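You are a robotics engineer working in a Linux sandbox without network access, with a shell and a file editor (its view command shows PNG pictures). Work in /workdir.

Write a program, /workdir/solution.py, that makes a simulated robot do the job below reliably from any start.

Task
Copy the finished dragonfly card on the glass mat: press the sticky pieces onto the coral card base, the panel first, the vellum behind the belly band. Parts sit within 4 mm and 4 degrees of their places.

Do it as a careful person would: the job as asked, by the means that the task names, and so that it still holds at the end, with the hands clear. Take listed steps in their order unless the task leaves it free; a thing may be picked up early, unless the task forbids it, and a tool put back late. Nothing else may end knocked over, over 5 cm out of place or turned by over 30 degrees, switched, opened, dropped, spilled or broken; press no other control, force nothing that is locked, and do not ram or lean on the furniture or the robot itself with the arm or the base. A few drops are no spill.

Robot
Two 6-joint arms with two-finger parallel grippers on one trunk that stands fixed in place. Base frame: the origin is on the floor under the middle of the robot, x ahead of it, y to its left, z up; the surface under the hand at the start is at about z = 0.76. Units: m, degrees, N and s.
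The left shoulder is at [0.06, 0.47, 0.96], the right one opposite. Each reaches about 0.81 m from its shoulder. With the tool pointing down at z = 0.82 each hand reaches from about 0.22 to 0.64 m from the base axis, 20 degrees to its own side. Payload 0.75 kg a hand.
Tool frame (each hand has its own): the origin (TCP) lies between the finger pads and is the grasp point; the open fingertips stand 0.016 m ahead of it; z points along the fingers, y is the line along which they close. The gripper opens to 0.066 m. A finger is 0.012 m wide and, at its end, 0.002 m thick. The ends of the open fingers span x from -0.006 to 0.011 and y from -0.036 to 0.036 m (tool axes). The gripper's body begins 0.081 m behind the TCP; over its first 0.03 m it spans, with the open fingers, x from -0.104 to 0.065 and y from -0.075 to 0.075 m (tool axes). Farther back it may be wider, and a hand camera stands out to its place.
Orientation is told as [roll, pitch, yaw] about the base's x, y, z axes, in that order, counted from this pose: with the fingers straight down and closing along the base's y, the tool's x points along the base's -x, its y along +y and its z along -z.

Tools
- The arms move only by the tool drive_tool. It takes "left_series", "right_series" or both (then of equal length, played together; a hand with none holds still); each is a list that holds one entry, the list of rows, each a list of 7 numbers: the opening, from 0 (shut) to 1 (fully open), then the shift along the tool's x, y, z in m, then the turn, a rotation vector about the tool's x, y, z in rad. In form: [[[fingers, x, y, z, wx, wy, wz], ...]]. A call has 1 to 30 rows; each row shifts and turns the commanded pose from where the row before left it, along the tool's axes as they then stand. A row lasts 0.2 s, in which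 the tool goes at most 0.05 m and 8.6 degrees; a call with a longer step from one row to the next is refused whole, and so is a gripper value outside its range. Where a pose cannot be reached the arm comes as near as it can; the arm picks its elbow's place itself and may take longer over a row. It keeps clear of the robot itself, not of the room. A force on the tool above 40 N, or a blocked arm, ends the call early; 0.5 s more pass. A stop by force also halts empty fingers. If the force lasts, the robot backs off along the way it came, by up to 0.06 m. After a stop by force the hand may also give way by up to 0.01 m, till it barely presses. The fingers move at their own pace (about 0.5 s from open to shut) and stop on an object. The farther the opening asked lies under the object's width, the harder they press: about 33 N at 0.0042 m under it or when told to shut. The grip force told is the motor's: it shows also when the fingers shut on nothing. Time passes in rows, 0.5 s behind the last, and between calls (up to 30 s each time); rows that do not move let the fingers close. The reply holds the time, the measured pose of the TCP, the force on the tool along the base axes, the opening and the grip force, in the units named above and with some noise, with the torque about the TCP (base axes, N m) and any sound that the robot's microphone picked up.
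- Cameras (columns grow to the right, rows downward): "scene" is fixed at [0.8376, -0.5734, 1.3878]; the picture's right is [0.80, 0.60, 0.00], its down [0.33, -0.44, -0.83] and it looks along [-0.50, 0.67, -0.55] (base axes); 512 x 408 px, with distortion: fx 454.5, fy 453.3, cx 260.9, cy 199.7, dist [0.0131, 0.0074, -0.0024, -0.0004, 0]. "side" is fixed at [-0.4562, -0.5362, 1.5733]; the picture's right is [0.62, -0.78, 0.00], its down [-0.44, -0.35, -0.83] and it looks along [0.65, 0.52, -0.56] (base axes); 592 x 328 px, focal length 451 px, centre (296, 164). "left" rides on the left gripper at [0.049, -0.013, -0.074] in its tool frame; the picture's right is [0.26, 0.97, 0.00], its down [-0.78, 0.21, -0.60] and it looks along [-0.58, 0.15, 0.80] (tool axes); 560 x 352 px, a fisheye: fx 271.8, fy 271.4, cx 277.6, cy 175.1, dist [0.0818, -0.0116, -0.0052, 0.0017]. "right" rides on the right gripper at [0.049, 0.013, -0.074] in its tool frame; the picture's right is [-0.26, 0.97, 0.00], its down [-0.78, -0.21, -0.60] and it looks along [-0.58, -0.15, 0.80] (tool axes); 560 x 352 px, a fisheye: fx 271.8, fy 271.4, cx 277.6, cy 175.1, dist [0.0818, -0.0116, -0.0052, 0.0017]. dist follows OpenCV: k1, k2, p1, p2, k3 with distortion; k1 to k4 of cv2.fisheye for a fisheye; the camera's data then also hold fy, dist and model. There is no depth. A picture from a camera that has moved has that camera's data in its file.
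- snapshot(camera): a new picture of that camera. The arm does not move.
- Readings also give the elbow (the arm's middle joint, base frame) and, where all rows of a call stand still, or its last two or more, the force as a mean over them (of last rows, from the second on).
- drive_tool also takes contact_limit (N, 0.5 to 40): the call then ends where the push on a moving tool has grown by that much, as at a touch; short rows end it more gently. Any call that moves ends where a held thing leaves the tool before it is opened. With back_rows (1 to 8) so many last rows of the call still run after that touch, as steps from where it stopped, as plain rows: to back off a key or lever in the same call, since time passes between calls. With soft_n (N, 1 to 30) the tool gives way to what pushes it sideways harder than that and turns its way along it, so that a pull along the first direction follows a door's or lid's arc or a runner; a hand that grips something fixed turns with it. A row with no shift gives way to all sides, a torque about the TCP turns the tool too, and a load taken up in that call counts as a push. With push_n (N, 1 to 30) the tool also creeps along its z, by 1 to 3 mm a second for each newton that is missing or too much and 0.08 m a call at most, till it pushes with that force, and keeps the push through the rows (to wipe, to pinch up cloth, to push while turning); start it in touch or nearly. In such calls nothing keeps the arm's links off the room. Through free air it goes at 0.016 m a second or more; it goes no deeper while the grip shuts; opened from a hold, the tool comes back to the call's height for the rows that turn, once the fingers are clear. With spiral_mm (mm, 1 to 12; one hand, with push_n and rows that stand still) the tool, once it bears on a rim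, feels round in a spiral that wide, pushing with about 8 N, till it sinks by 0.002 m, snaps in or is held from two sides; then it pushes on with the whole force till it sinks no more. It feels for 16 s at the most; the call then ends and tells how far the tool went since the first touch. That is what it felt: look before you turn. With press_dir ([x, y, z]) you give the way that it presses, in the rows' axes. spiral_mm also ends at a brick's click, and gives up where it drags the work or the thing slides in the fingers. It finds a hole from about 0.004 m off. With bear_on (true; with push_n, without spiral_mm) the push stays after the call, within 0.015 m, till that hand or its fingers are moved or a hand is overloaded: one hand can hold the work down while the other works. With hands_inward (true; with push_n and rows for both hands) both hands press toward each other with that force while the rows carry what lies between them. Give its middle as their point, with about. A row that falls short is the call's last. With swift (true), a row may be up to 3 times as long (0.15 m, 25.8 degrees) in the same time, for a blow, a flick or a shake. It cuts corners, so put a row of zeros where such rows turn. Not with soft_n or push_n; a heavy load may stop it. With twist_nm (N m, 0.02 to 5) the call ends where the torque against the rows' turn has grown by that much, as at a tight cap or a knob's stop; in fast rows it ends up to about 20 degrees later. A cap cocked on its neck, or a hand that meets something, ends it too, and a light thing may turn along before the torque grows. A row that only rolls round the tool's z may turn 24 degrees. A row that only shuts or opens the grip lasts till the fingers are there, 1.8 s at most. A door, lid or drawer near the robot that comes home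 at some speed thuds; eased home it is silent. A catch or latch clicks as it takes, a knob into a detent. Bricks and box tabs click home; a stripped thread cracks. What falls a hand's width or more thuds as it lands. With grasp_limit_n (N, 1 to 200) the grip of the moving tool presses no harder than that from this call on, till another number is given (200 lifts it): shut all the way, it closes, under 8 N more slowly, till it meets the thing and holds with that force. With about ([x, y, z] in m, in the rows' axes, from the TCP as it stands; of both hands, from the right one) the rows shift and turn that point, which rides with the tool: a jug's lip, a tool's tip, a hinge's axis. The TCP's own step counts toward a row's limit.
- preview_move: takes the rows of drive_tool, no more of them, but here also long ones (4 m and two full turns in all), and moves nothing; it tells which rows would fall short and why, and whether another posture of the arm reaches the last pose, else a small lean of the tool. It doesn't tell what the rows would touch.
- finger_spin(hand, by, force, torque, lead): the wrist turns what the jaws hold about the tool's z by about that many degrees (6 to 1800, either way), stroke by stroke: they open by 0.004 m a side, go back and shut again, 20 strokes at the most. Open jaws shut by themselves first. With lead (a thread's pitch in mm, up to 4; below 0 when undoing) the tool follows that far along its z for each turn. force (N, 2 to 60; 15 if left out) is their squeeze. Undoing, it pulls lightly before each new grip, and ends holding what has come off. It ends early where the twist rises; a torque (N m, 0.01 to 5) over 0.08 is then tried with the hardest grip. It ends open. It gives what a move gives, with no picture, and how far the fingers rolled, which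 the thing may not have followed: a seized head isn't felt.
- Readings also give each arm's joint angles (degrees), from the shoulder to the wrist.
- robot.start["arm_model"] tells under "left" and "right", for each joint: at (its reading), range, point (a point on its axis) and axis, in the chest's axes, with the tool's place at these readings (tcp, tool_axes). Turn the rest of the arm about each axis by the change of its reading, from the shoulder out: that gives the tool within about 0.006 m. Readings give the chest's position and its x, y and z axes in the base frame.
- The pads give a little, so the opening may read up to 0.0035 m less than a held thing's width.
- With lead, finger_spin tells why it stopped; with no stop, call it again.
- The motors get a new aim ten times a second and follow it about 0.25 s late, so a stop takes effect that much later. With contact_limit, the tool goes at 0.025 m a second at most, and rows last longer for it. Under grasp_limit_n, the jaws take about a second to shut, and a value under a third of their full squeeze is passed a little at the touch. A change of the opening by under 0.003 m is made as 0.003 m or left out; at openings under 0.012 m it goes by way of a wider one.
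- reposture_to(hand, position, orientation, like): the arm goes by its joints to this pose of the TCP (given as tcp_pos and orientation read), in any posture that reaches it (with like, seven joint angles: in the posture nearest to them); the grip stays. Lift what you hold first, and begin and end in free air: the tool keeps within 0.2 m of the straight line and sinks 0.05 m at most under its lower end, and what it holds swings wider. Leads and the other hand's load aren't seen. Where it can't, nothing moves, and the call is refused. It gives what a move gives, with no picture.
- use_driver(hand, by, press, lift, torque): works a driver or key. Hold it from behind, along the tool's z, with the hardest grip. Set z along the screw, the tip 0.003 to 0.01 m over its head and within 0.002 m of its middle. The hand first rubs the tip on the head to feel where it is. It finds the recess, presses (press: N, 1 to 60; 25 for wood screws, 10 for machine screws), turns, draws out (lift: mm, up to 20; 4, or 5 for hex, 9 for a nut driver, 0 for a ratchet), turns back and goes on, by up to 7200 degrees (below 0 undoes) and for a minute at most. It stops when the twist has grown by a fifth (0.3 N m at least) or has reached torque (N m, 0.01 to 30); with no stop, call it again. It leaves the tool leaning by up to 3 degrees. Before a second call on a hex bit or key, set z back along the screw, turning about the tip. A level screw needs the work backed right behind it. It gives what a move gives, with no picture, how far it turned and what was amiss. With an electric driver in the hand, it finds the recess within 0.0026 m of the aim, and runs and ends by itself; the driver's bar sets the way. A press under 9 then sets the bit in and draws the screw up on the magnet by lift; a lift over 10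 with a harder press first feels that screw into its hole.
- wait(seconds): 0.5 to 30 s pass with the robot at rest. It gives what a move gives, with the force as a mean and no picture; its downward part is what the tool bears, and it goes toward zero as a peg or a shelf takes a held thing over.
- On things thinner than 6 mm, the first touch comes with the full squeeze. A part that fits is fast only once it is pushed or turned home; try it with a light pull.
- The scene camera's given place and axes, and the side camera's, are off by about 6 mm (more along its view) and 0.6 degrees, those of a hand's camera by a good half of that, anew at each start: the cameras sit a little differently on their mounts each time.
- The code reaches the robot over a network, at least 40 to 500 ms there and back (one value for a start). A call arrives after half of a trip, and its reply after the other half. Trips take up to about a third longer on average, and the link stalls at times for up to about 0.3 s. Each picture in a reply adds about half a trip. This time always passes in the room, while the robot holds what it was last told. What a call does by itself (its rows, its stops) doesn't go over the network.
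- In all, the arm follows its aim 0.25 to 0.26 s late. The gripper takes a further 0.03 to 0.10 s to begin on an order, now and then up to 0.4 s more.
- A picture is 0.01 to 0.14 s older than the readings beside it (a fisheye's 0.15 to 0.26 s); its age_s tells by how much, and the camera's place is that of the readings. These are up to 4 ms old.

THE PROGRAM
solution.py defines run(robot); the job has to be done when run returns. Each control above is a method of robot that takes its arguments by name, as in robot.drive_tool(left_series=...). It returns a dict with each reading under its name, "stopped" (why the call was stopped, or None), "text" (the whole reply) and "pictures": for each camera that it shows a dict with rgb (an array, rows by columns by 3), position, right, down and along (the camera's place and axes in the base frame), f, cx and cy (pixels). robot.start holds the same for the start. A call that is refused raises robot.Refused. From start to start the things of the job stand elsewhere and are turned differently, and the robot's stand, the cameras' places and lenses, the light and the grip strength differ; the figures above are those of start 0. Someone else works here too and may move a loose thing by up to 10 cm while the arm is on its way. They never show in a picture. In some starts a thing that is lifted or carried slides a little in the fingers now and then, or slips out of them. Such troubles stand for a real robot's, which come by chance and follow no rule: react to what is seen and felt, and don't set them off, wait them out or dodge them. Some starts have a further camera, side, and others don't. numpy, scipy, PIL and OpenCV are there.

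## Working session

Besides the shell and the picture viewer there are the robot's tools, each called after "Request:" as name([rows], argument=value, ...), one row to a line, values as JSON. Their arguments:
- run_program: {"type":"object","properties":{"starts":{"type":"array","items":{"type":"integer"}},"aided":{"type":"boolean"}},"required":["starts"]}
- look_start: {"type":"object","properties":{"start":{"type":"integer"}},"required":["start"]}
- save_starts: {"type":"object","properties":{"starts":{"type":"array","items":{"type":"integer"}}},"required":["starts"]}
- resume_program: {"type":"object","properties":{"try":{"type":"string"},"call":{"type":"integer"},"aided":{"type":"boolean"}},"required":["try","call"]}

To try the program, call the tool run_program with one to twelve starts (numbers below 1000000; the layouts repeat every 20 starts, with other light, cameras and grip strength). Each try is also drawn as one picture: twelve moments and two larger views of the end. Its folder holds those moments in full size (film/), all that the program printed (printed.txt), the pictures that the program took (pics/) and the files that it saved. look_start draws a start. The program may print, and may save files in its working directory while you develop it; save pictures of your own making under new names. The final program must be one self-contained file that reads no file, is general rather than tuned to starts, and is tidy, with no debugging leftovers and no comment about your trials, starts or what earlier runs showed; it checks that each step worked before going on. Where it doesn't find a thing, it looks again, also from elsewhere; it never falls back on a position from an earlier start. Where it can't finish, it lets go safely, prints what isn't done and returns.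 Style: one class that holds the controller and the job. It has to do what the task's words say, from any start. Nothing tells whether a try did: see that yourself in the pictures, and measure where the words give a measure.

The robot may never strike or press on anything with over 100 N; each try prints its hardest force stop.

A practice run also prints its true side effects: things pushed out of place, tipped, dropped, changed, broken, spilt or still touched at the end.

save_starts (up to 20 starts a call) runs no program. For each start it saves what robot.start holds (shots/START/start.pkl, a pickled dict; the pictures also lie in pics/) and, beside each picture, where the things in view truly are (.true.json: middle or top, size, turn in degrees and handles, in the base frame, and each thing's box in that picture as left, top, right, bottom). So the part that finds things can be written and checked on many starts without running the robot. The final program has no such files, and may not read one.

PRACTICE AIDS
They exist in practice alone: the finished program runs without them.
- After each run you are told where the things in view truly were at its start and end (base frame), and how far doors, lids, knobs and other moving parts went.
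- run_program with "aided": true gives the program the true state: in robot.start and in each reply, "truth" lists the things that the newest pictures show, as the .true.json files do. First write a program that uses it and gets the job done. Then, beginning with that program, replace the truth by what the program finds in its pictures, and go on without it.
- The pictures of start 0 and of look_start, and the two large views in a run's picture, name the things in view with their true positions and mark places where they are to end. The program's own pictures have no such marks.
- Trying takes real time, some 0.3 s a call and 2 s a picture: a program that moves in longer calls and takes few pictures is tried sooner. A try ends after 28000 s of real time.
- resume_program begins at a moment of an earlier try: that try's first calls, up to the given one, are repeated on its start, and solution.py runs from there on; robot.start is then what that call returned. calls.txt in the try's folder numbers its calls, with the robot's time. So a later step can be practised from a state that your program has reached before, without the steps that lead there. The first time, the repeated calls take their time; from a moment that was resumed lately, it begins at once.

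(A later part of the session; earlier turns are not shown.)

Request:
run_program(starts=[21,22,23,24,25,26,27,28,29,30,31,32], aided=true)

```text
start 21: the program ran to its end; ended at 613 s after 336 calls; force stops 0; side effects: none; picture: runs/055_start21/film.png
truly, at the start (base frame, m): embossed coral panel middle [0.385, 0.287, 0.799], turned -83.0 degrees; vellum strip middle [0.281, -0.165, 0.782], turned -86.0 degrees; pearled belly band middle [0.336, -0.161, 0.783], turned -86.0 degrees; sentiment label middle [0.395, -0.212, 0.783], turned -86.0 degrees; die-cut butterfly middle [0.313, -0.261, 0.784], turned -86.0 degrees; small dragonfly middle [0.444, -0.206, 0.784], turned -86.0 degrees; large dragonfly middle [0.408, -0.104, 0.784], turned -86.0 degrees; coral card base middle [0.385, 0.1, 0.777], turned -90.0 degrees; topper board middle [0.356, -0.159, 0.771], turned -86.0 degrees; card platform middle [0.385, 0.1, 0.769], turned -90.0 degrees; panel board middle [0.385, 0.287, 0.779], turned -83.0 degrees; yellow blending tool middle [0.56, -0.255, 0.796], turned -90.0 degrees; pink dye pad lid middle [0.591, -0.114, 0.778], turned -67.0 degrees; pink dye ink pad middle [0.591, -0.114, 0.773], turned -67.0 degrees; coral dye pad lid middle [0.607, -0.152, 0.778], turned -67.0 degrees; coral dye ink pad middle [0.607, -0.152, 0.773], turned -67.0 degrees
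truly, at the end (base frame, m): embossed coral panel middle [0.385, 0.097, 0.779], turned -90.0 degrees; vellum strip middle [0.341, 0.099, 0.78], turned -90.0 degrees; pearled belly band middle [0.343, 0.069, 0.781], turned -90.0 degrees; sentiment label middle [0.396, -0.212, 0.783], turned -86.0 degrees; die-cut butterfly middle [0.314, -0.261, 0.784], turned -86.0 degrees; small dragonfly middle [0.445, -0.206, 0.784], turned -86.0 degrees; large dragonfly middle [0.409, -0.104, 0.784], turned -86.0 degrees; topper board middle [0.357, -0.159, 0.771], turned -86.0 degrees; panel board middle [0.385, 0.287, 0.779], turned -83.0 degrees; pink dye pad lid middle [0.591, -0.114, 0.778], turned -67.0 degrees; coral card base middle [0.385, 0.098, 0.777], turned -90.0 degrees; pink dye ink pad middle [0.591, -0.114, 0.773], turned -67.0 degrees; yellow blending tool middle [0.56, -0.255, 0.796], turned -90.0 degrees; card platform middle [0.385, 0.099, 0.769], turned -90.0 degrees; coral dye pad lid middle [0.607, -0.152, 0.778], turned -67.0 degrees; coral dye ink pad middle [0.607, -0.152, 0.773], turned -67.0 degrees
truly, parts that move: leaf folder flap turns from 0 (shut) to 178 (open) degrees: -0 at the start, -0 to -0 on the way, -0 at the end; orange card flap turns from 0 (shut) to 178 (open) degrees: -0 at the start, -0 to -0 on the way, -0 at the end; flower folder flap turns from 0 (shut) to 178 (open) degrees: -0 at the start, -0 to -0 on the way, -0 at the end; peach card blank front turns from 0 (shut) to 178 (open) degrees: 2.4 at the start, 2.4 to 2.4 on the way, 2.4 at the end; dragonfly greeting card front turns from 0 (shut) to 178 (open) degrees: -0 at the start, -0 to -0 on the way, -0 at the end
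207 207 FELL band 0.89 T[0.343, 0.069, 0.781] -90.0 t0
223 band: the fingers missed the band.
237 band: the fingers missed the band.
254 band: the fingers missed the band.
266 band: the fingers missed the band.
282 band: the fingers missed the band.
295 band: the fingers missed the band.
311 band: the fingers missed the band.
324 band: the fingers missed the band.
332 band: the band was not where it had been.
332 Stopped: the band could not be brought to its place. Not done: band, large dragonfly, label, small d
337 calls panel(1,0,0) vellu(-1,0,0) band(29,2,0) large(230,52,4) label(276,-38,4) small(272,48,4) butte(390,-128,4)

start 22: the program ran to its end; ended at 730 s after 376 calls; force stops 0; side effects: none; picture: runs/055_start22/film.png
truly, at the start (base frame, m): embossed coral panel middle [0.349, 0.212, 0.799], turned -92.0 degrees; vellum strip middle [0.289, -0.234, 0.782], turned -91.0 degrees; pearled belly band middle [0.344, -0.235, 0.783], turned -91.0 degrees; sentiment label middle [0.398, -0.29, 0.783], turned -91.0 degrees; die-cut butterfly middle [0.312, -0.333, 0.784], turned -91.0 degrees; small dragonfly middle [0.447, -0.288, 0.784], turned -91.0 degrees; large dragonfly middle [0.42, -0.184, 0.784], turned -91.0 degrees; coral card base middle [0.385, 0.0, 0.777], turned -90.0 degrees; card platform middle [0.385, 0.0, 0.769], turned -90.0 degrees; yellow blending tool middle [0.56, -0.355, 0.796], turned -90.0 degrees; wooden stamp middle [0.535, -0.455, 0.772], turned -82.0 degrees; topper board middle [0.364, -0.235, 0.771], turned -91.0 degrees; panel board middle [0.349, 0.212, 0.779], turned -92.0 degrees; pink blending tool middle [0.63, -0.355, 0.796], turned -90.0 degrees; wooden stamp middle [0.6, -0.44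, 0.772], turned -96.0 degrees; coral dye pad lid middle [0.6, -0.25, 0.778], turned -66.0 degrees
truly, at the end (base frame, m): embossed coral panel middle [0.387, -0.003, 0.779], turned -89.0 degrees; vellum strip middle [0.341, -0.003, 0.78], turned -90.0 degrees; pearled belly band middle [0.341, -0.002, 0.781], turned -90.0 degrees; sentiment label middle [0.4, -0.289, 0.783], turned -91.0 degrees; die-cut butterfly middle [0.314, -0.331, 0.784], turned -91.0 degrees; small dragonfly middle [0.449, -0.287, 0.784], turned -91.0 degrees; large dragonfly middle [0.357, 0.028, 0.782], turned -90.0 degrees; coral card base middle [0.385, -0.001, 0.777], turned -90.0 degrees; card platform middle [0.385, -0.001, 0.769], turned -90.0 degrees; panel board middle [0.349, 0.212, 0.779], turned -92.0 degrees; topper board middle [0.365, -0.233, 0.771], turned -91.0 degrees; orange card flap middle [0.629, -0.081, 0.768], turned to -0.0 degrees (shut 0.0, open 178.0); pink dye pad lid middle [0.584, -0.213, 0.778], turned -66.0 degrees; pink dye ink pad middle [0.584, -0.213, 0.773], turned -66.0 degrees; dragonfly greeting card front middle [0.69, 0.043, 0.771], turned to -0.0 degrees (shut 0.0, open 178.0); dragonfly greeting card middle [0.69, 0.043, 0.769], turned -84.0 degrees
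truly, parts that move: orange card flap turns from 0 (shut) to 178 (open) degrees: -0 at the start, -0 to -0 on the way, -0 at the end; dragonfly greeting card front turns from 0 (shut) to 178 (open) degrees: -0 at the start, -0 to -0 on the way, -0 at the end; leaf folder flap turns from 0 (shut) to 178 (open) degrees: -0 at the start, -0 to -0 on the way, -0 at the end; flower folder flap turns from 0 (shut) to 178 (open) degrees: -0 at the start, -0 to -0 on the way, -0 at the end; peach card blank front turns from 0 (shut) to 178 (open) degrees: 2.4 at the start, 2.4 to 2.4 on the way, 2.4 at the end
229 229 FELL band 0.88 T[0.341, -0.029, 0.781] -90.0 t0
322 322 FELL large dragonfly 0.76 T[0.373, -0.026, 0.782] -90.0 t2
CUT OFF BY MY TIME GUARD
377 calls panel(2,2,1) vellu(2,0,0) band(1,0,0) large(-1,0,0) label(254,-34,-1) small(254,52,-1) butte(361,-128,-1)

start 23: the program ran to its end; ended at 788 s after 386 calls; force stops 0; side effects: dc band is still touched; picture: runs/055_start23/film.png
truly, at the start (base frame, m): embossed coral panel middle [0.361, 0.217, 0.799], turned -93.0 degrees; vellum strip middle [0.291, -0.24, 0.782], turned -82.0 degrees; pearled belly band middle [0.345, -0.233, 0.783], turned -82.0 degrees; sentiment label middle [0.407, -0.28, 0.783], turned -82.0 degrees; die-cut butterfly middle [0.329, -0.334, 0.784], turned -82.0 degrees; small dragonfly middle [0.455, -0.27, 0.784], turned -82.0 degrees; large dragonfly middle [0.413, -0.171, 0.784], turned -82.0 degrees; coral card base middle [0.385, 0.0, 0.777], turned -90.0 degrees; card platform middle [0.385, 0.0, 0.769], turned -90.0 degrees; topper board middle [0.365, -0.23, 0.771], turned -82.0 degrees; panel board middle [0.361, 0.217, 0.779], turned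 -93.0 degrees; yellow blending tool middle [0.56, -0.355, 0.796], turned -90.0 degrees; pink dye pad lid middle [0.584, -0.206, 0.778], turned -67.0 degrees; coral dye pad lid middle [0.6, -0.243, 0.778], turned -67.0 degrees; pink dye ink pad middle [0.584, -0.206, 0.773], turned -67.0 degrees; coral dye ink pad middle [0.6, -0.243, 0.773], turned -67.0 degrees
truly, at the end (base frame, m): embossed coral panel middle [0.389, -0.003, 0.779], turned -89.0 degrees; vellum strip middle [0.343, 0.0, 0.78], turned -90.0 degrees; pearled belly band middle [0.376, -0.202, 0.963], turned 167.0 degrees; sentiment label middle [0.403, -0.279, 0.783], turned -82.0 degrees; die-cut butterfly middle [0.325, -0.334, 0.784], turned -82.0 degrees; small dragonfly middle [0.451, -0.27, 0.784], turned -82.0 degrees; large dragonfly middle [0.409, -0.171, 0.784], turned -82.0 degrees; panel board middle [0.361, 0.217, 0.779], turned -93.0 degrees; topper board middle [0.361, -0.23, 0.771], turned -82.0 degrees; pink dye pad lid middle [0.584, -0.206, 0.778], turned -67.0 degrees; coral card base middle [0.387, -0.001, 0.777], turned -90.0 degrees; pink dye ink pad middle [0.584, -0.206, 0.773], turned -67.0 degrees; card platform middle [0.387, -0.001, 0.769], turned -90.0 degrees; yellow blending tool middle [0.56, -0.355, 0.796], turned -90.0 degrees; coral dye pad lid middle [0.6, -0.243, 0.778], turned -67.0 degrees; coral dye ink pad middle [0.6, -0.243, 0.773], turned -67.0 degrees
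truly, parts that move: orange card flap turns from 0 (shut) to 178 (open) degrees: -0 at the start, -0 to -0 on the way, -0 at the end; leaf folder flap turns from 0 (shut) to 178 (open) degrees: -0 at the start, -0 to -0 on the way, -0 at the end; peach card blank front turns from 0 (shut) to 178 (open) degrees: 2.4 at the start, 2.4 to 2.4 on the way, 2.4 at the end; dragonfly greeting card front turns from 0 (shut) to 178 (open) degrees: -0 at the start, -0 to -0 on the way, -0 at the end
213 band: row 10 (right hand): the held thing left the tool.
235 band: the fingers missed the band.
263 band: the fingers missed the band.
271 band: the band was not where it had been.
294 band: the fingers missed the band.
311 band: the fingers missed the band.
330 band: the fingers missed the band.
349 band: the fingers missed the band.
357 band: the band was not where it had been.
382 band: the fingers missed the band.
382 Stopped: the band could not be brought to its place. Not done: band, large dragonfly, label, small d
387 calls panel(2,2,1) vellu(-1,0,0) band(201,33,257) large(198,50,8) label(244,-33,8) small(237,52,8) butte(364,-119,8)

start 24: the program ran to its end; ended at 646 s after 304 calls; force stops 0; side effects: none; picture: runs/055_start24/film.png
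truly, at the start (base frame, m): embossed coral panel middle [0.421, 0.171, 0.799], turned -90.0 degrees; vellum strip middle [0.335, -0.246, 0.782], turned -92.0 degrees; pearled belly band middle [0.39, -0.248, 0.783], turned -92.0 degrees; sentiment label middle [0.443, -0.304, 0.783], turned -92.0 degrees; die-cut butterfly middle [0.357, -0.345, 0.784], turned -92.0 degrees; small dragonfly middle [0.492, -0.303, 0.784], turned -92.0 degrees; large dragonfly middle [0.467, -0.198, 0.784], turned -92.0 degrees; topper board middle [0.41, -0.248, 0.771], turned -92.0 degrees; coral card base middle [0.435, 0.0, 0.777], turned -90.0 degrees; card platform middle [0.435, 0.0, 0.769], turned -90.0 degrees; yellow blending tool middle [0.61, -0.355, 0.796], turned -90.0 degrees; panel board middle [0.421, 0.171, 0.779], turned -90.0 degrees; wooden stamp middle [0.585, -0.455, 0.772], turned -82.0 degrees; pink blending tool middle [0.68, -0.355, 0.796], turned -90.0 degrees; wooden stamp middle [0.65, -0.44, 0.772], turned -96.0 degrees; pink dye pad lid middle [0.651, -0.215, 0.778], turned -66.0 degrees
truly, at the end (base frame, m): embossed coral panel middle [0.434, -0.003, 0.779], turned -89.0 degrees; vellum strip middle [0.39, -0.001, 0.78], turned -90.0 degrees; pearled belly band middle [0.39, -0.001, 0.781], turned -90.0 degrees; sentiment label middle [0.444, -0.304, 0.783], turned -91.0 degrees; die-cut butterfly middle [0.358, -0.345, 0.784], turned -91.0 degrees; small dragonfly middle [0.493, -0.302, 0.784], turned -91.0 degrees; large dragonfly middle [0.439, -0.098, 0.769], turned -90.0 degrees; topper board middle [0.411, -0.248, 0.771], turned -91.0 degrees; panel board middle [0.421, 0.172, 0.779], turned -90.0 degrees; coral card base middle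 [0.434, -0.002, 0.777], turned -90.0 degrees; card platform middle [0.435, -0.002, 0.769], turned -90.0 degrees; yellow blending tool middle [0.61, -0.355, 0.796], turned -90.0 degrees; pink dye pad lid middle [0.651, -0.215, 0.778], turned -66.0 degrees; pink dye ink pad middle [0.651, -0.215, 0.773], turned -66.0 degrees; coral dye pad lid middle [0.667, -0.253, 0.778], turned -66.0 degrees; coral dye ink pad middle [0.667, -0.253, 0.773], turned -66.0 degrees
truly, parts that move: orange card flap turns from 0 (shut) to 178 (open) degrees: -0 at the start, -0 to -0 on the way, -0 at the end; peach card blank front turns from 0 (shut) to 178 (open) degrees: 2.4 at the start, 2.4 to 2.4 on the way, 2.4 at the end; leaf folder flap turns from 0 (shut) to 178 (open) degrees: -0 at the start, -0 to -0 on the way, -0 at the end; flower folder flap turns from 0 (shut) to 178 (open) degrees: -0 at the start, -0 to -0 on the way, -0 at the end; dragonfly greeting card front turns from 0 (shut) to 178 (open) degrees: -0 at the start, -0 to -0 on the way, -0 at the end
284 284 FELL large dragonfly 0.45 T[0.439, -0.098, 0.769] -90.0 t19
300 Stopped: the large dragonfly is not to be seen. Not done: large dragonfly, label, small dragonfly, b
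305 calls panel(1,0,1) vellu(-1,0,0) band(-1,0,0) large(124,33,0) label(268,-39,-1) small(268,47,-1) butte(374,-133,-1)

start 25: the program ran to its end; ended at 274 s after 133 calls; force stops 0; side effects: none; picture: runs/055_start25/film.png
truly, at the start (base frame, m): embossed coral panel middle [0.362, 0.301, 0.799], turned -93.0 degrees; vellum strip middle [0.291, -0.137, 0.782], turned -91.0 degrees; pearled belly band middle [0.346, -0.138, 0.783], turned -91.0 degrees; sentiment label middle [0.4, -0.195, 0.783], turned -91.0 degrees; die-cut butterfly middle [0.314, -0.236, 0.784], turned -91.0 degrees; small dragonfly middle [0.449, -0.193, 0.784], turned -91.0 degrees; large dragonfly middle [0.424, -0.089, 0.784], turned -91.0 degrees; coral card base middle [0.385, 0.1, 0.777], turned -90.0 degrees; card platform middle [0.385, 0.1, 0.769], turned -90.0 degrees; topper board middle [0.366, -0.139, 0.771], turned -91.0 degrees; panel board middle [0.362, 0.301, 0.779], turned -93.0 degrees; yellow blending tool middle [0.56, -0.255, 0.796], turned -90.0 degrees; pink dye pad lid middle [0.581, -0.122, 0.778], turned -66.0 degrees; pink dye ink pad middle [0.581, -0.122, 0.773], turned -66.0 degrees; coral dye pad lid middle [0.598, -0.159, 0.778], turned -66.0 degrees; orange card flap middle [0.627, 0.009, 0.768], turned to -0.0 degrees (shut 0.0, open 178.0)
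truly, at the end (base frame, m): embossed coral panel middle [0.381, 0.101, 0.779], turned -90.0 degrees; vellum strip middle [0.291, -0.137, 0.782], turned -91.0 degrees; pearled belly band middle [0.346, -0.138, 0.783], turned -91.0 degrees; sentiment label middle [0.4, -0.195, 0.783], turned -91.0 degrees; die-cut butterfly middle [0.314, -0.236, 0.784], turned -91.0 degrees; small dragonfly middle [0.449, -0.193, 0.784], turned -91.0 degrees; large dragonfly middle [0.424, -0.089, 0.784], turned -91.0 degrees; panel board middle [0.362, 0.301, 0.779], turned -93.0 degrees; topper board middle [0.366, -0.139, 0.771], turned -91.0 degrees; pink dye pad lid middle [0.581, -0.122, 0.778], turned -66.0 degrees; pink dye ink pad middle [0.581, -0.122, 0.773], turned -66.0 degrees; coral card base middle [0.385, 0.1, 0.777], turned -90.0 degrees; coral dye pad lid middle [0.598, -0.159, 0.778], turned -66.0 degrees; yellow blending tool middle [0.56, -0.255, 0.796], turned -90.0 degrees; card platform middle [0.385, 0.1, 0.769], turned -90.0 degrees; coral dye ink pad middle [0.598, -0.159, 0.773], turned -66.0 degrees
truly, parts that move: orange card flap turns from 0 (shut) to 178 (open) degrees: -0 at the start, -0 to -0 on the way, -0 at the end; leaf folder flap turns from 0 (shut) to 178 (open) degrees: -0 at the start, -0 to -0 on the way, -0 at the end; dragonfly greeting card front turns from 0 (shut) to 178 (open) degrees: -0 at the start, -0 to -0 on the way, -0 at the end; flower folder flap turns from 0 (shut) to 178 (open) degrees: -0 at the start, -0 to -0 on the way, -0 at the end; peach card blank front turns from 0 (shut) to 178 (open) degrees: 2.4 at the start, 2.4 to 2.4 on the way, 2.4 at the end
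35 panel: the card was not where it had been.
43 panel: the card was not where it had been.
51 panel: the card was not where it had been.
59 panel: the card was not where it had been.
67 panel: the card was not where it had been.
75 panel: the card was not where it had been.
83 panel: the card was not where it had been.
91 panel: the card was not where it had been.
99 panel: the card was not where it had been.
107 panel: the card was not where it had been.
107 Stopped: the panel could not be brought to its place. Not done: panel, vellum, band, large dragonfly
134 calls panel(-1,-4,0) vellu(237,-50,-1) band(238,5,-1) large(218,67,-1) label(261,-34,-1) small(261,52,-1) butte(367,-128,-1)

start 26: the program ran to its end; ended at 518 s after 263 calls; force stops 0; side effects: dc band is still touched; picture: runs/055_start26/film.png
truly, at the start (base frame, m): embossed coral panel middle [0.377, 0.312, 0.799], turned -90.0 degrees; vellum strip middle [0.284, -0.157, 0.782], turned -90.0 degrees; pearled belly band middle [0.339, -0.157, 0.783], turned -90.0 degrees; sentiment label middle [0.394, -0.212, 0.783], turned -90.0 degrees; die-cut butterfly middle [0.31, -0.255, 0.784], turned -90.0 degrees; small dragonfly middle [0.443, -0.209, 0.784], turned -90.0 degrees; large dragonfly middle [0.415, -0.105, 0.784], turned -90.0 degrees; topper board middle [0.359, -0.157, 0.771], turned -90.0 degrees; coral card base middle [0.385, 0.1, 0.777], turned -90.0 degrees; card platform middle [0.385, 0.1, 0.769], turned -90.0 degrees; panel board middle [0.377, 0.312, 0.779], turned -90.0 degrees; yellow blending tool middle [0.56, -0.255, 0.796], turned -90.0 degrees; pink dye pad lid middle [0.594, -0.117, 0.778], turned -65.0 degrees; pink dye ink pad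 middle [0.594, -0.117, 0.773], turned -65.0 degrees; coral dye pad lid middle [0.611, -0.154, 0.778], turned -65.0 degrees; coral dye ink pad middle [0.611, -0.154, 0.773], turned -65.0 degrees
truly, at the end (base frame, m): embossed coral panel middle [0.434, -0.015, 0.785], turned -93.0 degrees; vellum strip middle [0.392, -0.015, 0.786], turned -93.0 degrees; pearled belly band middle [0.454, 0.085, 0.962], turned -92.0 degrees; sentiment label middle [0.393, -0.212, 0.783], turned -90.0 degrees; die-cut butterfly middle [0.308, -0.256, 0.784], turned -90.0 degrees; small dragonfly middle [0.442, -0.21, 0.784], turned -90.0 degrees; large dragonfly middle [0.414, -0.105, 0.784], turned -90.0 degrees; coral card base middle [0.435, -0.015, 0.783], turned -93.0 degrees; card platform middle [0.385, 0.099, 0.769], turned -90.0 degrees; panel board middle [0.377, 0.312, 0.779], turned -90.0 degrees; orange card flap middle [0.637, 0.015, 0.768], turned to -0.0 degrees (shut 0.0, open 178.0); pink dye pad lid middle [0.594, -0.117, 0.778], turned -65.0 degrees; pink dye ink pad middle [0.594, -0.117, 0.773], turned -65.0 degrees; orange greeting card middle [0.679, 0.003, 0.767], turned -110.0 degrees; glass craft mat middle [0.696, 0.089, 0.763], turned -89.0 degrees; dragonfly greeting card front middle [0.696, 0.141, 0.771], turned to -0.0 degrees (shut 0.0, open 178.0)
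truly, parts that move: leaf folder flap turns from 0 (shut) to 178 (open) degrees: -0 at the start, -0 to -0 on the way, -0 at the end; orange card flap turns from 0 (shut) to 178 (open) degrees: -0 at the start, -0 to -0 on the way, -0 at the end; flower folder flap turns from 0 (shut) to 178 (open) degrees: -0 at the start, -0 to -0 on the way, -0 at the end; peach card blank front turns from 0 (shut) to 178 (open) degrees: 2.4 at the start, 2.4 to 2.4 on the way, 2.4 at the end; dragonfly greeting card front turns from 0 (shut) to 178 (open) degrees: -0 at the start, -0 to -0 on the way, -0 at the end
221 221 FELL band 0.83 T[0.342, 0.052, 0.781] -90.0 t0
254 band: the card was not where it had been.
CUT OFF BY MY TIME GUARD
264 calls panel(0,-1,0) vellu(2,1,0) band(-101,58,1) large(119,12,3) label(165,-80,3) small(162,5,3) butte(278,-171,3)

start 27: the program ran to its end; ended at 861 s after 439 calls; force stops 0; side effects: none; picture: runs/055_start27/film.png
truly, at the start (base frame, m): embossed coral panel middle [0.41, 0.285, 0.799], turned -99.0 degrees; vellum strip middle [0.341, -0.209, 0.782], turned -89.0 degrees; pearled belly band middle [0.396, -0.208, 0.783], turned -89.0 degrees; sentiment label middle [0.452, -0.262, 0.783], turned -89.0 degrees; die-cut butterfly middle [0.368, -0.307, 0.784], turned -89.0 degrees; small dragonfly middle [0.501, -0.259, 0.784], turned -89.0 degrees; large dragonfly middle [0.471, -0.155, 0.784], turned -89.0 degrees; coral card base middle [0.435, 0.05, 0.777], turned -90.0 degrees; card platform middle [0.435, 0.05, 0.769], turned -90.0 degrees; topper board middle [0.416, -0.207, 0.771], turned -89.0 degrees; panel board middle [0.41, 0.285, 0.779], turned -99.0 degrees; yellow blending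 tool middle [0.61, -0.305, 0.796], turned -90.0 degrees; wooden stamp middle [0.585, -0.405, 0.772], turned -82.0 degrees; pink dye pad lid middle [0.636, -0.156, 0.778], turned -68.0 degrees; coral dye pad lid middle [0.652, -0.194, 0.778], turned -68.0 degrees; pink dye ink pad middle [0.636, -0.156, 0.773], turned -68.0 degrees
truly, at the end (base frame, m): embossed coral panel middle [0.434, 0.048, 0.779], turned -90.0 degrees; vellum strip middle [0.392, 0.049, 0.78], turned -90.0 degrees; pearled belly band middle [0.392, 0.05, 0.781], turned -90.0 degrees; sentiment label middle [0.481, 0.015, 0.781], turned -90.0 degrees; die-cut butterfly middle [0.366, -0.305, 0.784], turned -90.0 degrees; small dragonfly middle [0.447, 0.018, 0.782], turned -89.0 degrees; large dragonfly middle [0.407, 0.077, 0.783], turned -90.0 degrees; coral card base middle [0.435, 0.049, 0.777], turned -90.0 degrees; card platform middle [0.435, 0.049, 0.769], turned -90.0 degrees; topper board middle [0.415, -0.206, 0.771], turned -90.0 degrees; panel board middle [0.41, 0.285, 0.779], turned -99.0 degrees; orange card flap middle [0.686, -0.026, 0.768], turned to -0.0 degrees (shut 0.0, open 178.0); pink dye pad lid middle [0.636, -0.156, 0.778], turned -68.0 degrees; pink dye ink pad middle [0.636, -0.156, 0.773], turned -68.0 degrees; orange greeting card middle [0.727, -0.039, 0.767], turned -112.0 degrees; coral dye pad lid middle [0.652, -0.194, 0.778], turned -68.0 degrees
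truly, parts that move: orange card flap turns from 0 (shut) to 178 (open) degrees: -0 at the start, -0 to -0 on the way, -0 at the end; leaf folder flap turns from 0 (shut) to 178 (open) degrees: -0 at the start, -0 to -0 on the way, -0 at the end; peach card blank front turns from 0 (shut) to 178 (open) degrees: 2.4 at the start, 2.4 to 2.4 on the way, 2.4 at the end; flower folder flap turns from 0 (shut) to 178 (open) degrees: -0 at the start, -0 to -0 on the way, -0 at the end; dragonfly greeting card front turns from 0 (shut) to 178 (open) degrees: -0 at the start, -0 to -0 on the way, -0 at the end
330 330 FELL label 0.13 T[0.453, -0.225, 0.778] -89.0 t19
398 398 FELL small dragonfly 0.97 T[0.446, 0.007, 0.782] -90.0 t0
CUT OFF BY MY TIME GUARD
440 calls panel(1,-1,0) vellu(-0,1,0) band(-1,1,0) large(1,0,0) label(-0,-3,0) small(-1,0,1) butte(385,-126,0)

start 28: the program ran to its end; ended at 740 s after 373 calls; force stops 0; side effects: none; picture: runs/055_start28/film.png
truly, at the start (base frame, m): embossed coral panel middle [0.388, 0.156, 0.799], turned -96.0 degrees; vellum strip middle [0.294, -0.305, 0.782], turned -81.0 degrees; pearled belly band middle [0.348, -0.296, 0.783], turned -81.0 degrees; sentiment label middle [0.412, -0.342, 0.783], turned -81.0 degrees; die-cut butterfly middle [0.335, -0.398, 0.784], turned -81.0 degrees; small dragonfly middle [0.46, -0.332, 0.784], turned -81.0 degrees; large dragonfly middle [0.415, -0.233, 0.784], turned -81.0 degrees; coral card base middle [0.385, -0.05, 0.777], turned -90.0 degrees; card platform middle [0.385, -0.05, 0.769], turned -90.0 degrees; topper board middle [0.368, -0.293, 0.771], turned -81.0 degrees; panel board middle [0.388, 0.156, 0.779], turned -96.0 degrees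; yellow blending tool middle [0.56, -0.405, 0.796], turned -90.0 degrees; pink dye pad lid middle [0.596, -0.271, 0.778], turned -66.0 degrees; wooden stamp middle [0.535, -0.505, 0.772], turned -82.0 degrees; pink dye ink pad middle [0.596, -0.271, 0.773], turned -66.0 degrees; coral dye pad lid middle [0.613, -0.308, 0.778], turned -66.0 degrees
truly, at the end (base frame, m): embossed coral panel middle [0.385, -0.053, 0.779], turned -90.0 degrees; vellum strip middle [0.341, -0.051, 0.78], turned -90.0 degrees; pearled belly band middle [0.339, -0.051, 0.781], turned -90.0 degrees; sentiment label middle [0.4, -0.339, 0.783], turned -79.0 degrees; die-cut butterfly middle [0.325, -0.399, 0.784], turned -79.0 degrees; small dragonfly middle [0.447, -0.327, 0.784], turned -79.0 degrees; large dragonfly middle [0.402, -0.236, 0.783], turned -93.0 degrees; topper board middle [0.355, -0.292, 0.771], turned -79.0 degrees; panel board middle [0.388, 0.156, 0.779], turned -96.0 degrees; coral card base middle [0.385, -0.052, 0.777], turned -90.0 degrees; pink dye pad lid middle [0.596, -0.271, 0.778], turned -66.0 degrees; card platform middle [0.385, -0.051, 0.769], turned -90.0 degrees; yellow blending tool middle [0.56, -0.405, 0.796], turned -90.0 degrees; pink dye ink pad middle [0.596, -0.271, 0.773], turned -66.0 degrees; coral dye pad lid middle [0.613, -0.308, 0.778], turned -66.0 degrees; coral dye ink pad middle [0.613, -0.308, 0.773], turned -66.0 degrees
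truly, parts that move: peach card blank front turns from 0 (shut) to 178 (open) degrees: 2.4 at the start, 2.4 to 2.4 on the way, 2.4 at the end; leaf folder flap turns from 0 (shut) to 178 (open) degrees: -0 at the start, -0 to -0 on the way, -0 at the end; orange card flap turns from 0 (shut) to 178 (open) degrees: -0 at the start, -0 to -0 on the way, -0 at the end; flower folder flap turns from 0 (shut) to 178 (open) degrees: -0 at the start, -0 to -0 on the way, -0 at the end; dragonfly greeting card front turns from 0 (shut) to 178 (open) degrees: -0 at the start, -0 to -0 on the way, -0 at the end
296 296 FELL large dragonfly 0.03 T[0.413, -0.228, 0.783] -81.0 t36
317 317 TRUTH MOVED topper board [0.369, -0.291, 0.771] -81.0 [0.364, -0.291, 0.771] -80.0
317 large dragonfly: the fingers missed the large dragonfly.
331 large dragonfly: the fingers missed the large dragonfly.
349 349 TRUTH MOVED topper board [0.362, -0.292, 0.771] -80.0 [0.355, -0.292, 0.771] -79.0
349 large dragonfly: the fingers missed the large dragonfly.
369 Stopped: the large dragonfly is not to be seen. Not done: large dragonfly, label, small dragonfly, b
374 calls panel(1,0,0) vellu(-1,0,0) band(-1,-2,0) large(212,45,-3) label(253,-34,11) small(243,50,11) butte(378,-117,11)

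start 29: the program ran to its end; ended at 1125 s after 574 calls; force stops 0; side effects: none; picture: runs/055_start29/film.png
truly, at the start (base frame, m): embossed coral panel middle [0.378, 0.287, 0.799], turned -90.0 degrees; vellum strip middle [0.29, -0.133, 0.782], turned -88.0 degrees; pearled belly band middle [0.345, -0.131, 0.783], turned -88.0 degrees; sentiment label middle [0.403, -0.183, 0.783], turned -88.0 degrees; die-cut butterfly middle [0.32, -0.23, 0.784], turned -88.0 degrees; small dragonfly middle [0.451, -0.179, 0.784], turned -88.0 degrees; large dragonfly middle [0.419, -0.076, 0.784], turned -88.0 degrees; coral card base middle [0.385, 0.1, 0.777], turned -90.0 degrees; card platform middle [0.385, 0.1, 0.769], turned -90.0 degrees; panel board middle [0.378, 0.287, 0.779], turned -90.0 degrees; topper board middle [0.365, -0.13, 0.771], turned -88.0 degrees; yellow blending tool middle [0.56, -0.255, 0.796], turned -90.0 degrees; pink dye pad lid middle [0.589, -0.107, 0.778], turned -66.0 degrees; orange card flap middle [0.635, 0.025, 0.768], turned to -0.0 degrees (shut 0.0, open 178.0); pink dye ink pad middle [0.589, -0.107, 0.773], turned -66.0 degrees
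truly, at the end (base frame, m): embossed coral panel middle [0.386, 0.098, 0.779], turned -89.0 degrees; vellum strip middle [0.34, 0.098, 0.78], turned -90.0 degrees; pearled belly band middle [0.341, 0.1, 0.781], turned -90.0 degrees; sentiment label middle [0.435, 0.064, 0.781], turned -90.0 degrees; die-cut butterfly middle [0.441, 0.13, 0.782], turned -88.0 degrees; small dragonfly middle [0.396, 0.066, 0.782], turned -89.0 degrees; large dragonfly middle [0.358, 0.127, 0.784], turned -89.0 degrees; topper board middle [0.368, -0.129, 0.771], turned -88.0 degrees; panel board middle [0.378, 0.287, 0.779], turned -90.0 degrees; coral card base middle [0.385, 0.098, 0.777], turned -90.0 degrees; pink dye pad lid middle [0.589, -0.107, 0.778], turned -66.0 degrees; card platform middle [0.385, 0.099, 0.769], turned -90.0 degrees; pink dye ink pad middle [0.589, -0.107, 0.773], turned -66.0 degrees; yellow blending tool middle [0.56, -0.255, 0.796], turned -90.0 degrees; coral dye pad lid middle [0.606, -0.144, 0.778], turned -66.0 degrees; coral dye ink pad middle [0.606, -0.144, 0.773], turned -66.0 degrees
truly, parts that move: orange card flap turns from 0 (shut) to 178 (open) degrees: -0 at the start, -0 to -0 on the way, -0 at the end; leaf folder flap turns from 0 (shut) to 178 (open) degrees: -0 at the start, -0 to -0 on the way, -0 at the end; flower folder flap turns from 0 (shut) to 178 (open) degrees: -0 at the start, -0 to -0 on the way, -0 at the end; peach card blank front turns from 0 (shut) to 178 (open) degrees: 2.4 at the start, 2.4 to 2.4 on the way, 2.4 at the end; dragonfly greeting card front turns from 0 (shut) to 178 (open) degrees: -0 at the start, -0 to -0 on the way, -0 at the end
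223 223 FELL band 0.03 T[0.348, -0.124, 0.783] -88.0 t0
310 310 FELL large dragonfly 0.16 T[0.414, -0.04, 0.775] -89.0 t17
329 large dragonfly: row 5 (right hand): the held thing left the tool.
396 label: row 9 (right hand): the held thing left the tool.
511 511 FELL butterfly 0.08 T[0.329, -0.202, 0.77] -88.0 t0
572 The card is finished.
575 calls panel(0,1,1) vellu(0,-1,0) band(-2,0,0) large(-0,1,1) label(-0,1,0) small(0,-1,1) butte(-1,-1,2)

start 30: the program ran to its end; ended at 799 s after 406 calls; force stops 0; side effects: none; picture: runs/055_start30/film.png
truly, at the start (base frame, m): embossed coral panel middle [0.377, 0.118, 0.799], turned -88.0 degrees; vellum strip middle [0.283, -0.368, 0.782], turned -91.0 degrees; pearled belly band middle [0.338, -0.369, 0.783], turned -91.0 degrees; sentiment label middle [0.391, -0.425, 0.783], turned -91.0 degrees; die-cut butterfly middle [0.306, -0.467, 0.784], turned -91.0 degrees; small dragonfly middle [0.44, -0.424, 0.784], turned -91.0 degrees; large dragonfly middle [0.415, -0.319, 0.784], turned -91.0 degrees; coral card base middle [0.385, -0.1, 0.777], turned -90.0 degrees; card platform middle [0.385, -0.1, 0.769], turned -90.0 degrees; panel board middle [0.377, 0.118, 0.779], turned -88.0 degrees; topper board middle [0.358, -0.37, 0.771], turned -91.0 degrees; yellow blending tool middle [0.56, -0.455, 0.796], turned -90.0 degrees; pink dye pad lid middle [0.594, -0.319, 0.778], turned -65.0 degrees; pink dye ink pad middle [0.594, -0.319, 0.773], turned -65.0 degrees; coral dye pad lid middle [0.611, -0.356, 0.778], turned -65.0 degrees; wooden stamp middle [0.535, -0.555, 0.772], turned -82.0 degrees
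truly, at the end (base frame, m): embossed coral panel middle [0.384, -0.101, 0.779], turned -90.0 degrees; vellum strip middle [0.341, -0.103, 0.78], turned -90.0 degrees; pearled belly band middle [0.343, -0.101, 0.781], turned -91.0 degrees; sentiment label middle [0.433, -0.136, 0.781], turned -90.0 degrees; die-cut butterfly middle [0.31, -0.467, 0.784], turned -91.0 degrees; small dragonfly middle [0.445, -0.424, 0.784], turned -91.0 degrees; large dragonfly middle [0.358, -0.072, 0.783], turned -90.0 degrees; coral card base middle [0.385, -0.101, 0.777], turned -90.0 degrees; card platform middle [0.385, -0.101, 0.769], turned -90.0 degrees; orange card flap middle [0.637, -0.186, 0.768], turned to -0.0 degrees (shut 0.0, open 178.0); pink dye pad lid middle [0.594, -0.319, 0.778], turned -65.0 degrees; panel board middle [0.376, 0.118, 0.779], turned -88.0 degrees; pink dye ink pad middle [0.594, -0.319, 0.773], turned -65.0 degrees; topper board middle [0.362, -0.37, 0.771], turned -91.0 degrees; orange greeting card middle [0.679, -0.198, 0.767], turned -110.0 degrees; glass craft mat middle [0.696, -0.112, 0.763], turned -89.0 degrees
truly, parts that move: peach card blank front turns from 0 (shut) to 178 (open) degrees: 2.4 at the start, 2.4 to 2.4 on the way, 2.4 at the end; leaf folder flap turns from 0 (shut) to 178 (open) degrees: -0 at the start, -0 to -0 on the way, -0 at the end; orange card flap turns from 0 (shut) to 178 (open) degrees: -0 at the start, -0 to -0 on the way, -0 at the end; dragonfly greeting card front turns from 0 (shut) to 178 (open) degrees: -0 at the start, -0 to -0 on the way, -0 at the end; flower folder flap turns from 0 (shut) to 178 (open) degrees: -0 at the start, -0 to -0 on the way, -0 at the end
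223 223 FELL band 0.48 T[0.34, -0.24, 0.768] -91.0 t7
320 320 FELL large dragonfly 0.25 T[0.404, -0.259, 0.77] -91.0 t7
CUT OFF BY MY TIME GUARD
407 calls panel(0,-1,0) vellu(2,0,0) band(0,2,-1) large(-1,1,0) label(1,-1,0) small(291,48,-1) butte(397,-132,-1)

start 31: the program ran to its end; ended at 794 s after 432 calls; force stops 0; side effects: none; picture: runs/055_start31/film.png
truly, at the start (base frame, m): embossed coral panel middle [0.368, 0.226, 0.799], turned -93.0 degrees; vellum strip middle [0.311, -0.207, 0.782], turned -84.0 degrees; pearled belly band middle [0.366, -0.201, 0.783], turned -84.0 degrees; sentiment label middle [0.426, -0.25, 0.783], turned -84.0 degrees; die-cut butterfly middle [0.346, -0.302, 0.784], turned -84.0 degrees; small dragonfly middle [0.475, -0.243, 0.784], turned -84.0 degrees; large dragonfly middle [0.437, -0.142, 0.784], turned -84.0 degrees; topper board middle [0.386, -0.199, 0.771], turned -84.0 degrees; coral card base middle [0.385, 0.05, 0.777], turned -90.0 degrees; card platform middle [0.385, 0.05, 0.769], turned -90.0 degrees; yellow blending tool middle [0.56, -0.305, 0.796], turned -90.0 degrees; panel board middle [0.368, 0.226, 0.779], turned -93.0 degrees; wooden stamp middle [0.535, -0.405, 0.772], turned -82.0 degrees; pink dye pad lid middle [0.595, -0.153, 0.778], turned -67.0 degrees; coral dye pad lid middle [0.612, -0.191, 0.778], turned -67.0 degrees; pink dye ink pad middle [0.595, -0.153, 0.773], turned -67.0 degrees
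truly, at the end (base frame, m): embossed coral panel middle [0.384, 0.048, 0.779], turned -90.0 degrees; vellum strip middle [0.34, 0.05, 0.78], turned -90.0 degrees; pearled belly band middle [0.341, 0.05, 0.781], turned -90.0 degrees; sentiment label middle [0.435, 0.014, 0.781], turned -91.0 degrees; die-cut butterfly middle [0.346, -0.301, 0.784], turned -85.0 degrees; small dragonfly middle [0.396, 0.016, 0.782], turned -90.0 degrees; large dragonfly middle [0.356, 0.078, 0.783], turned -90.0 degrees; coral card base middle [0.384, 0.048, 0.777], turned -90.0 degrees; card platform middle [0.385, 0.049, 0.769], turned -90.0 degrees; topper board middle [0.386, -0.199, 0.771], turned -85.0 degrees; panel board middle [0.368, 0.226, 0.779], turned -93.0 degrees; orange card flap middle [0.642, -0.022, 0.768], turned to -0.0 degrees (shut 0.0, open 178.0); pink dye pad lid middle [0.595, -0.153, 0.778], turned -67.0 degrees; pink dye ink pad middle [0.595, -0.153, 0.773], turned -67.0 degrees; orange greeting card middle [0.684, -0.035, 0.767], turned -111.0 degrees; coral dye pad lid middle [0.612, -0.191, 0.778], turned -67.0 degrees
truly, parts that move: leaf folder flap turns from 0 (shut) to 178 (open) degrees: -0 at the start, -0 to -0 on the way, -0 at the end; orange card flap turns from 0 (shut) to 178 (open) degrees: -0 at the start, -0 to -0 on the way, -0 at the end; peach card blank front turns from 0 (shut) to 178 (open) degrees: 2.4 at the start, 2.4 to 2.4 on the way, 2.4 at the end; flower folder flap turns from 0 (shut) to 178 (open) degrees: -0 at the start, -0 to -0 on the way, -0 at the end; dragonfly greeting card front turns from 0 (shut) to 178 (open) degrees: -0 at the start, -0 to -0 on the way, -0 at the end
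327 327 FELL label 0.05 T[0.426, -0.234, 0.783] -85.0 t0
398 398 FELL small dragonfly 0.02 T[0.472, -0.238, 0.784] -85.0 t0
CUT OFF BY MY TIME GUARD
433 calls panel(0,0,0) vellu(-2,0,0) band(-2,1,0) large(-1,0,0) label(-0,2,-1) small(0,0,0) butte(380,-95,5)

start 32: the program ran to its end; ended at 932 s after 492 calls; force stops 0; side effects: none; picture: runs/055_start32/film.png
truly, at the start (base frame, m): embossed coral panel middle [0.36, 0.224, 0.799], turned -90.0 degrees; vellum strip middle [0.293, -0.24, 0.782], turned -82.0 degrees; pearled belly band middle [0.347, -0.232, 0.783], turned -82.0 degrees; sentiment label middle [0.41, -0.279, 0.783], turned -82.0 degrees; die-cut butterfly middle [0.332, -0.334, 0.784], turned -82.0 degrees; small dragonfly middle [0.458, -0.27, 0.784], turned -82.0 degrees; large dragonfly middle [0.415, -0.171, 0.784], turned -82.0 degrees; coral card base middle [0.385, 0.0, 0.777], turned -90.0 degrees; card platform middle [0.385, 0.0, 0.769], turned -90.0 degrees; topper board middle [0.367, -0.23, 0.771], turned -82.0 degrees; panel board middle [0.36, 0.224, 0.779], turned -90.0 degrees; yellow blending tool middle [0.56, -0.355, 0.796], turned -90.0 degrees; pink dye pad lid middle [0.594, -0.201, 0.778], turned -65.0 degrees; pink dye ink pad middle [0.594, -0.201, 0.773], turned -65.0 degrees; coral dye pad lid middle [0.612, -0.238, 0.778], turned -65.0 degrees; wooden stamp middle [0.535, -0.455, 0.772], turned -82.0 degrees
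truly, at the end (base frame, m): embossed coral panel middle [0.389, -0.002, 0.779], turned -90.0 degrees; vellum strip middle [0.344, -0.001, 0.781], turned -89.0 degrees; pearled belly band middle [0.346, -0.001, 0.782], turned -90.0 degrees; sentiment label middle [0.439, -0.035, 0.782], turned -90.0 degrees; die-cut butterfly middle [0.334, -0.333, 0.784], turned -82.0 degrees; small dragonfly middle [0.401, -0.033, 0.783], turned -90.0 degrees; large dragonfly middle [0.361, 0.027, 0.783], turned -89.0 degrees; coral card base middle [0.389, -0.001, 0.777], turned -90.0 degrees; card platform middle [0.385, -0.001, 0.769], turned -90.0 degrees; topper board middle [0.369, -0.229, 0.771], turned -82.0 degrees; panel board middle [0.36, 0.224, 0.779], turned -90.0 degrees; orange card flap middle [0.636, -0.068, 0.768], turned to -0.0 degrees (shut 0.0, open 178.0); pink dye pad lid middle [0.594, -0.201, 0.778], turned -65.0 degrees; pink dye ink pad middle [0.594, -0.201, 0.773], turned -65.0 degrees; orange greeting card middle [0.679, -0.08, 0.767], turned -109.0 degrees; coral dye pad lid middle [0.612, -0.238, 0.778], turned -65.0 degrees
truly, parts that move: leaf folder flap turns from 0 (shut) to 178 (open) degrees: -0 at the start, -0 to -0 on the way, -0 at the end; peach card blank front turns from 0 (shut) to 178 (open) degrees: 2.4 at the start, 2.4 to 2.4 on the way, 2.4 at the end; orange card flap turns from 0 (shut) to 178 (open) degrees: -0 at the start, -0 to -0 on the way, -0 at the end; dragonfly greeting card front turns from 0 (shut) to 178 (open) degrees: -0 at the start, -0 to -0 on the way, -0 at the end
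216 216 FELL band 0.29 T[0.347, -0.163, 0.778] -84.0 t11
303 303 FELL large dragonfly 0.20 T[0.404, -0.128, 0.77] -83.0 t6
323 large dragonfly: row 5 (right hand): the held thing left the tool.
394 394 FELL label 0.43 T[0.423, -0.173, 0.783] -86.0 t0
457 457 FELL small dragonfly 0.91 T[0.405, -0.053, 0.783] -88.0 t0
CUT OFF BY MY TIME GUARD
493 calls panel(1,0,0) vellu(-0,-1,1) band(-0,1,0) large(0,0,1) label(-0,1,0) small(0,0,0) butte(363,-112,8)
```

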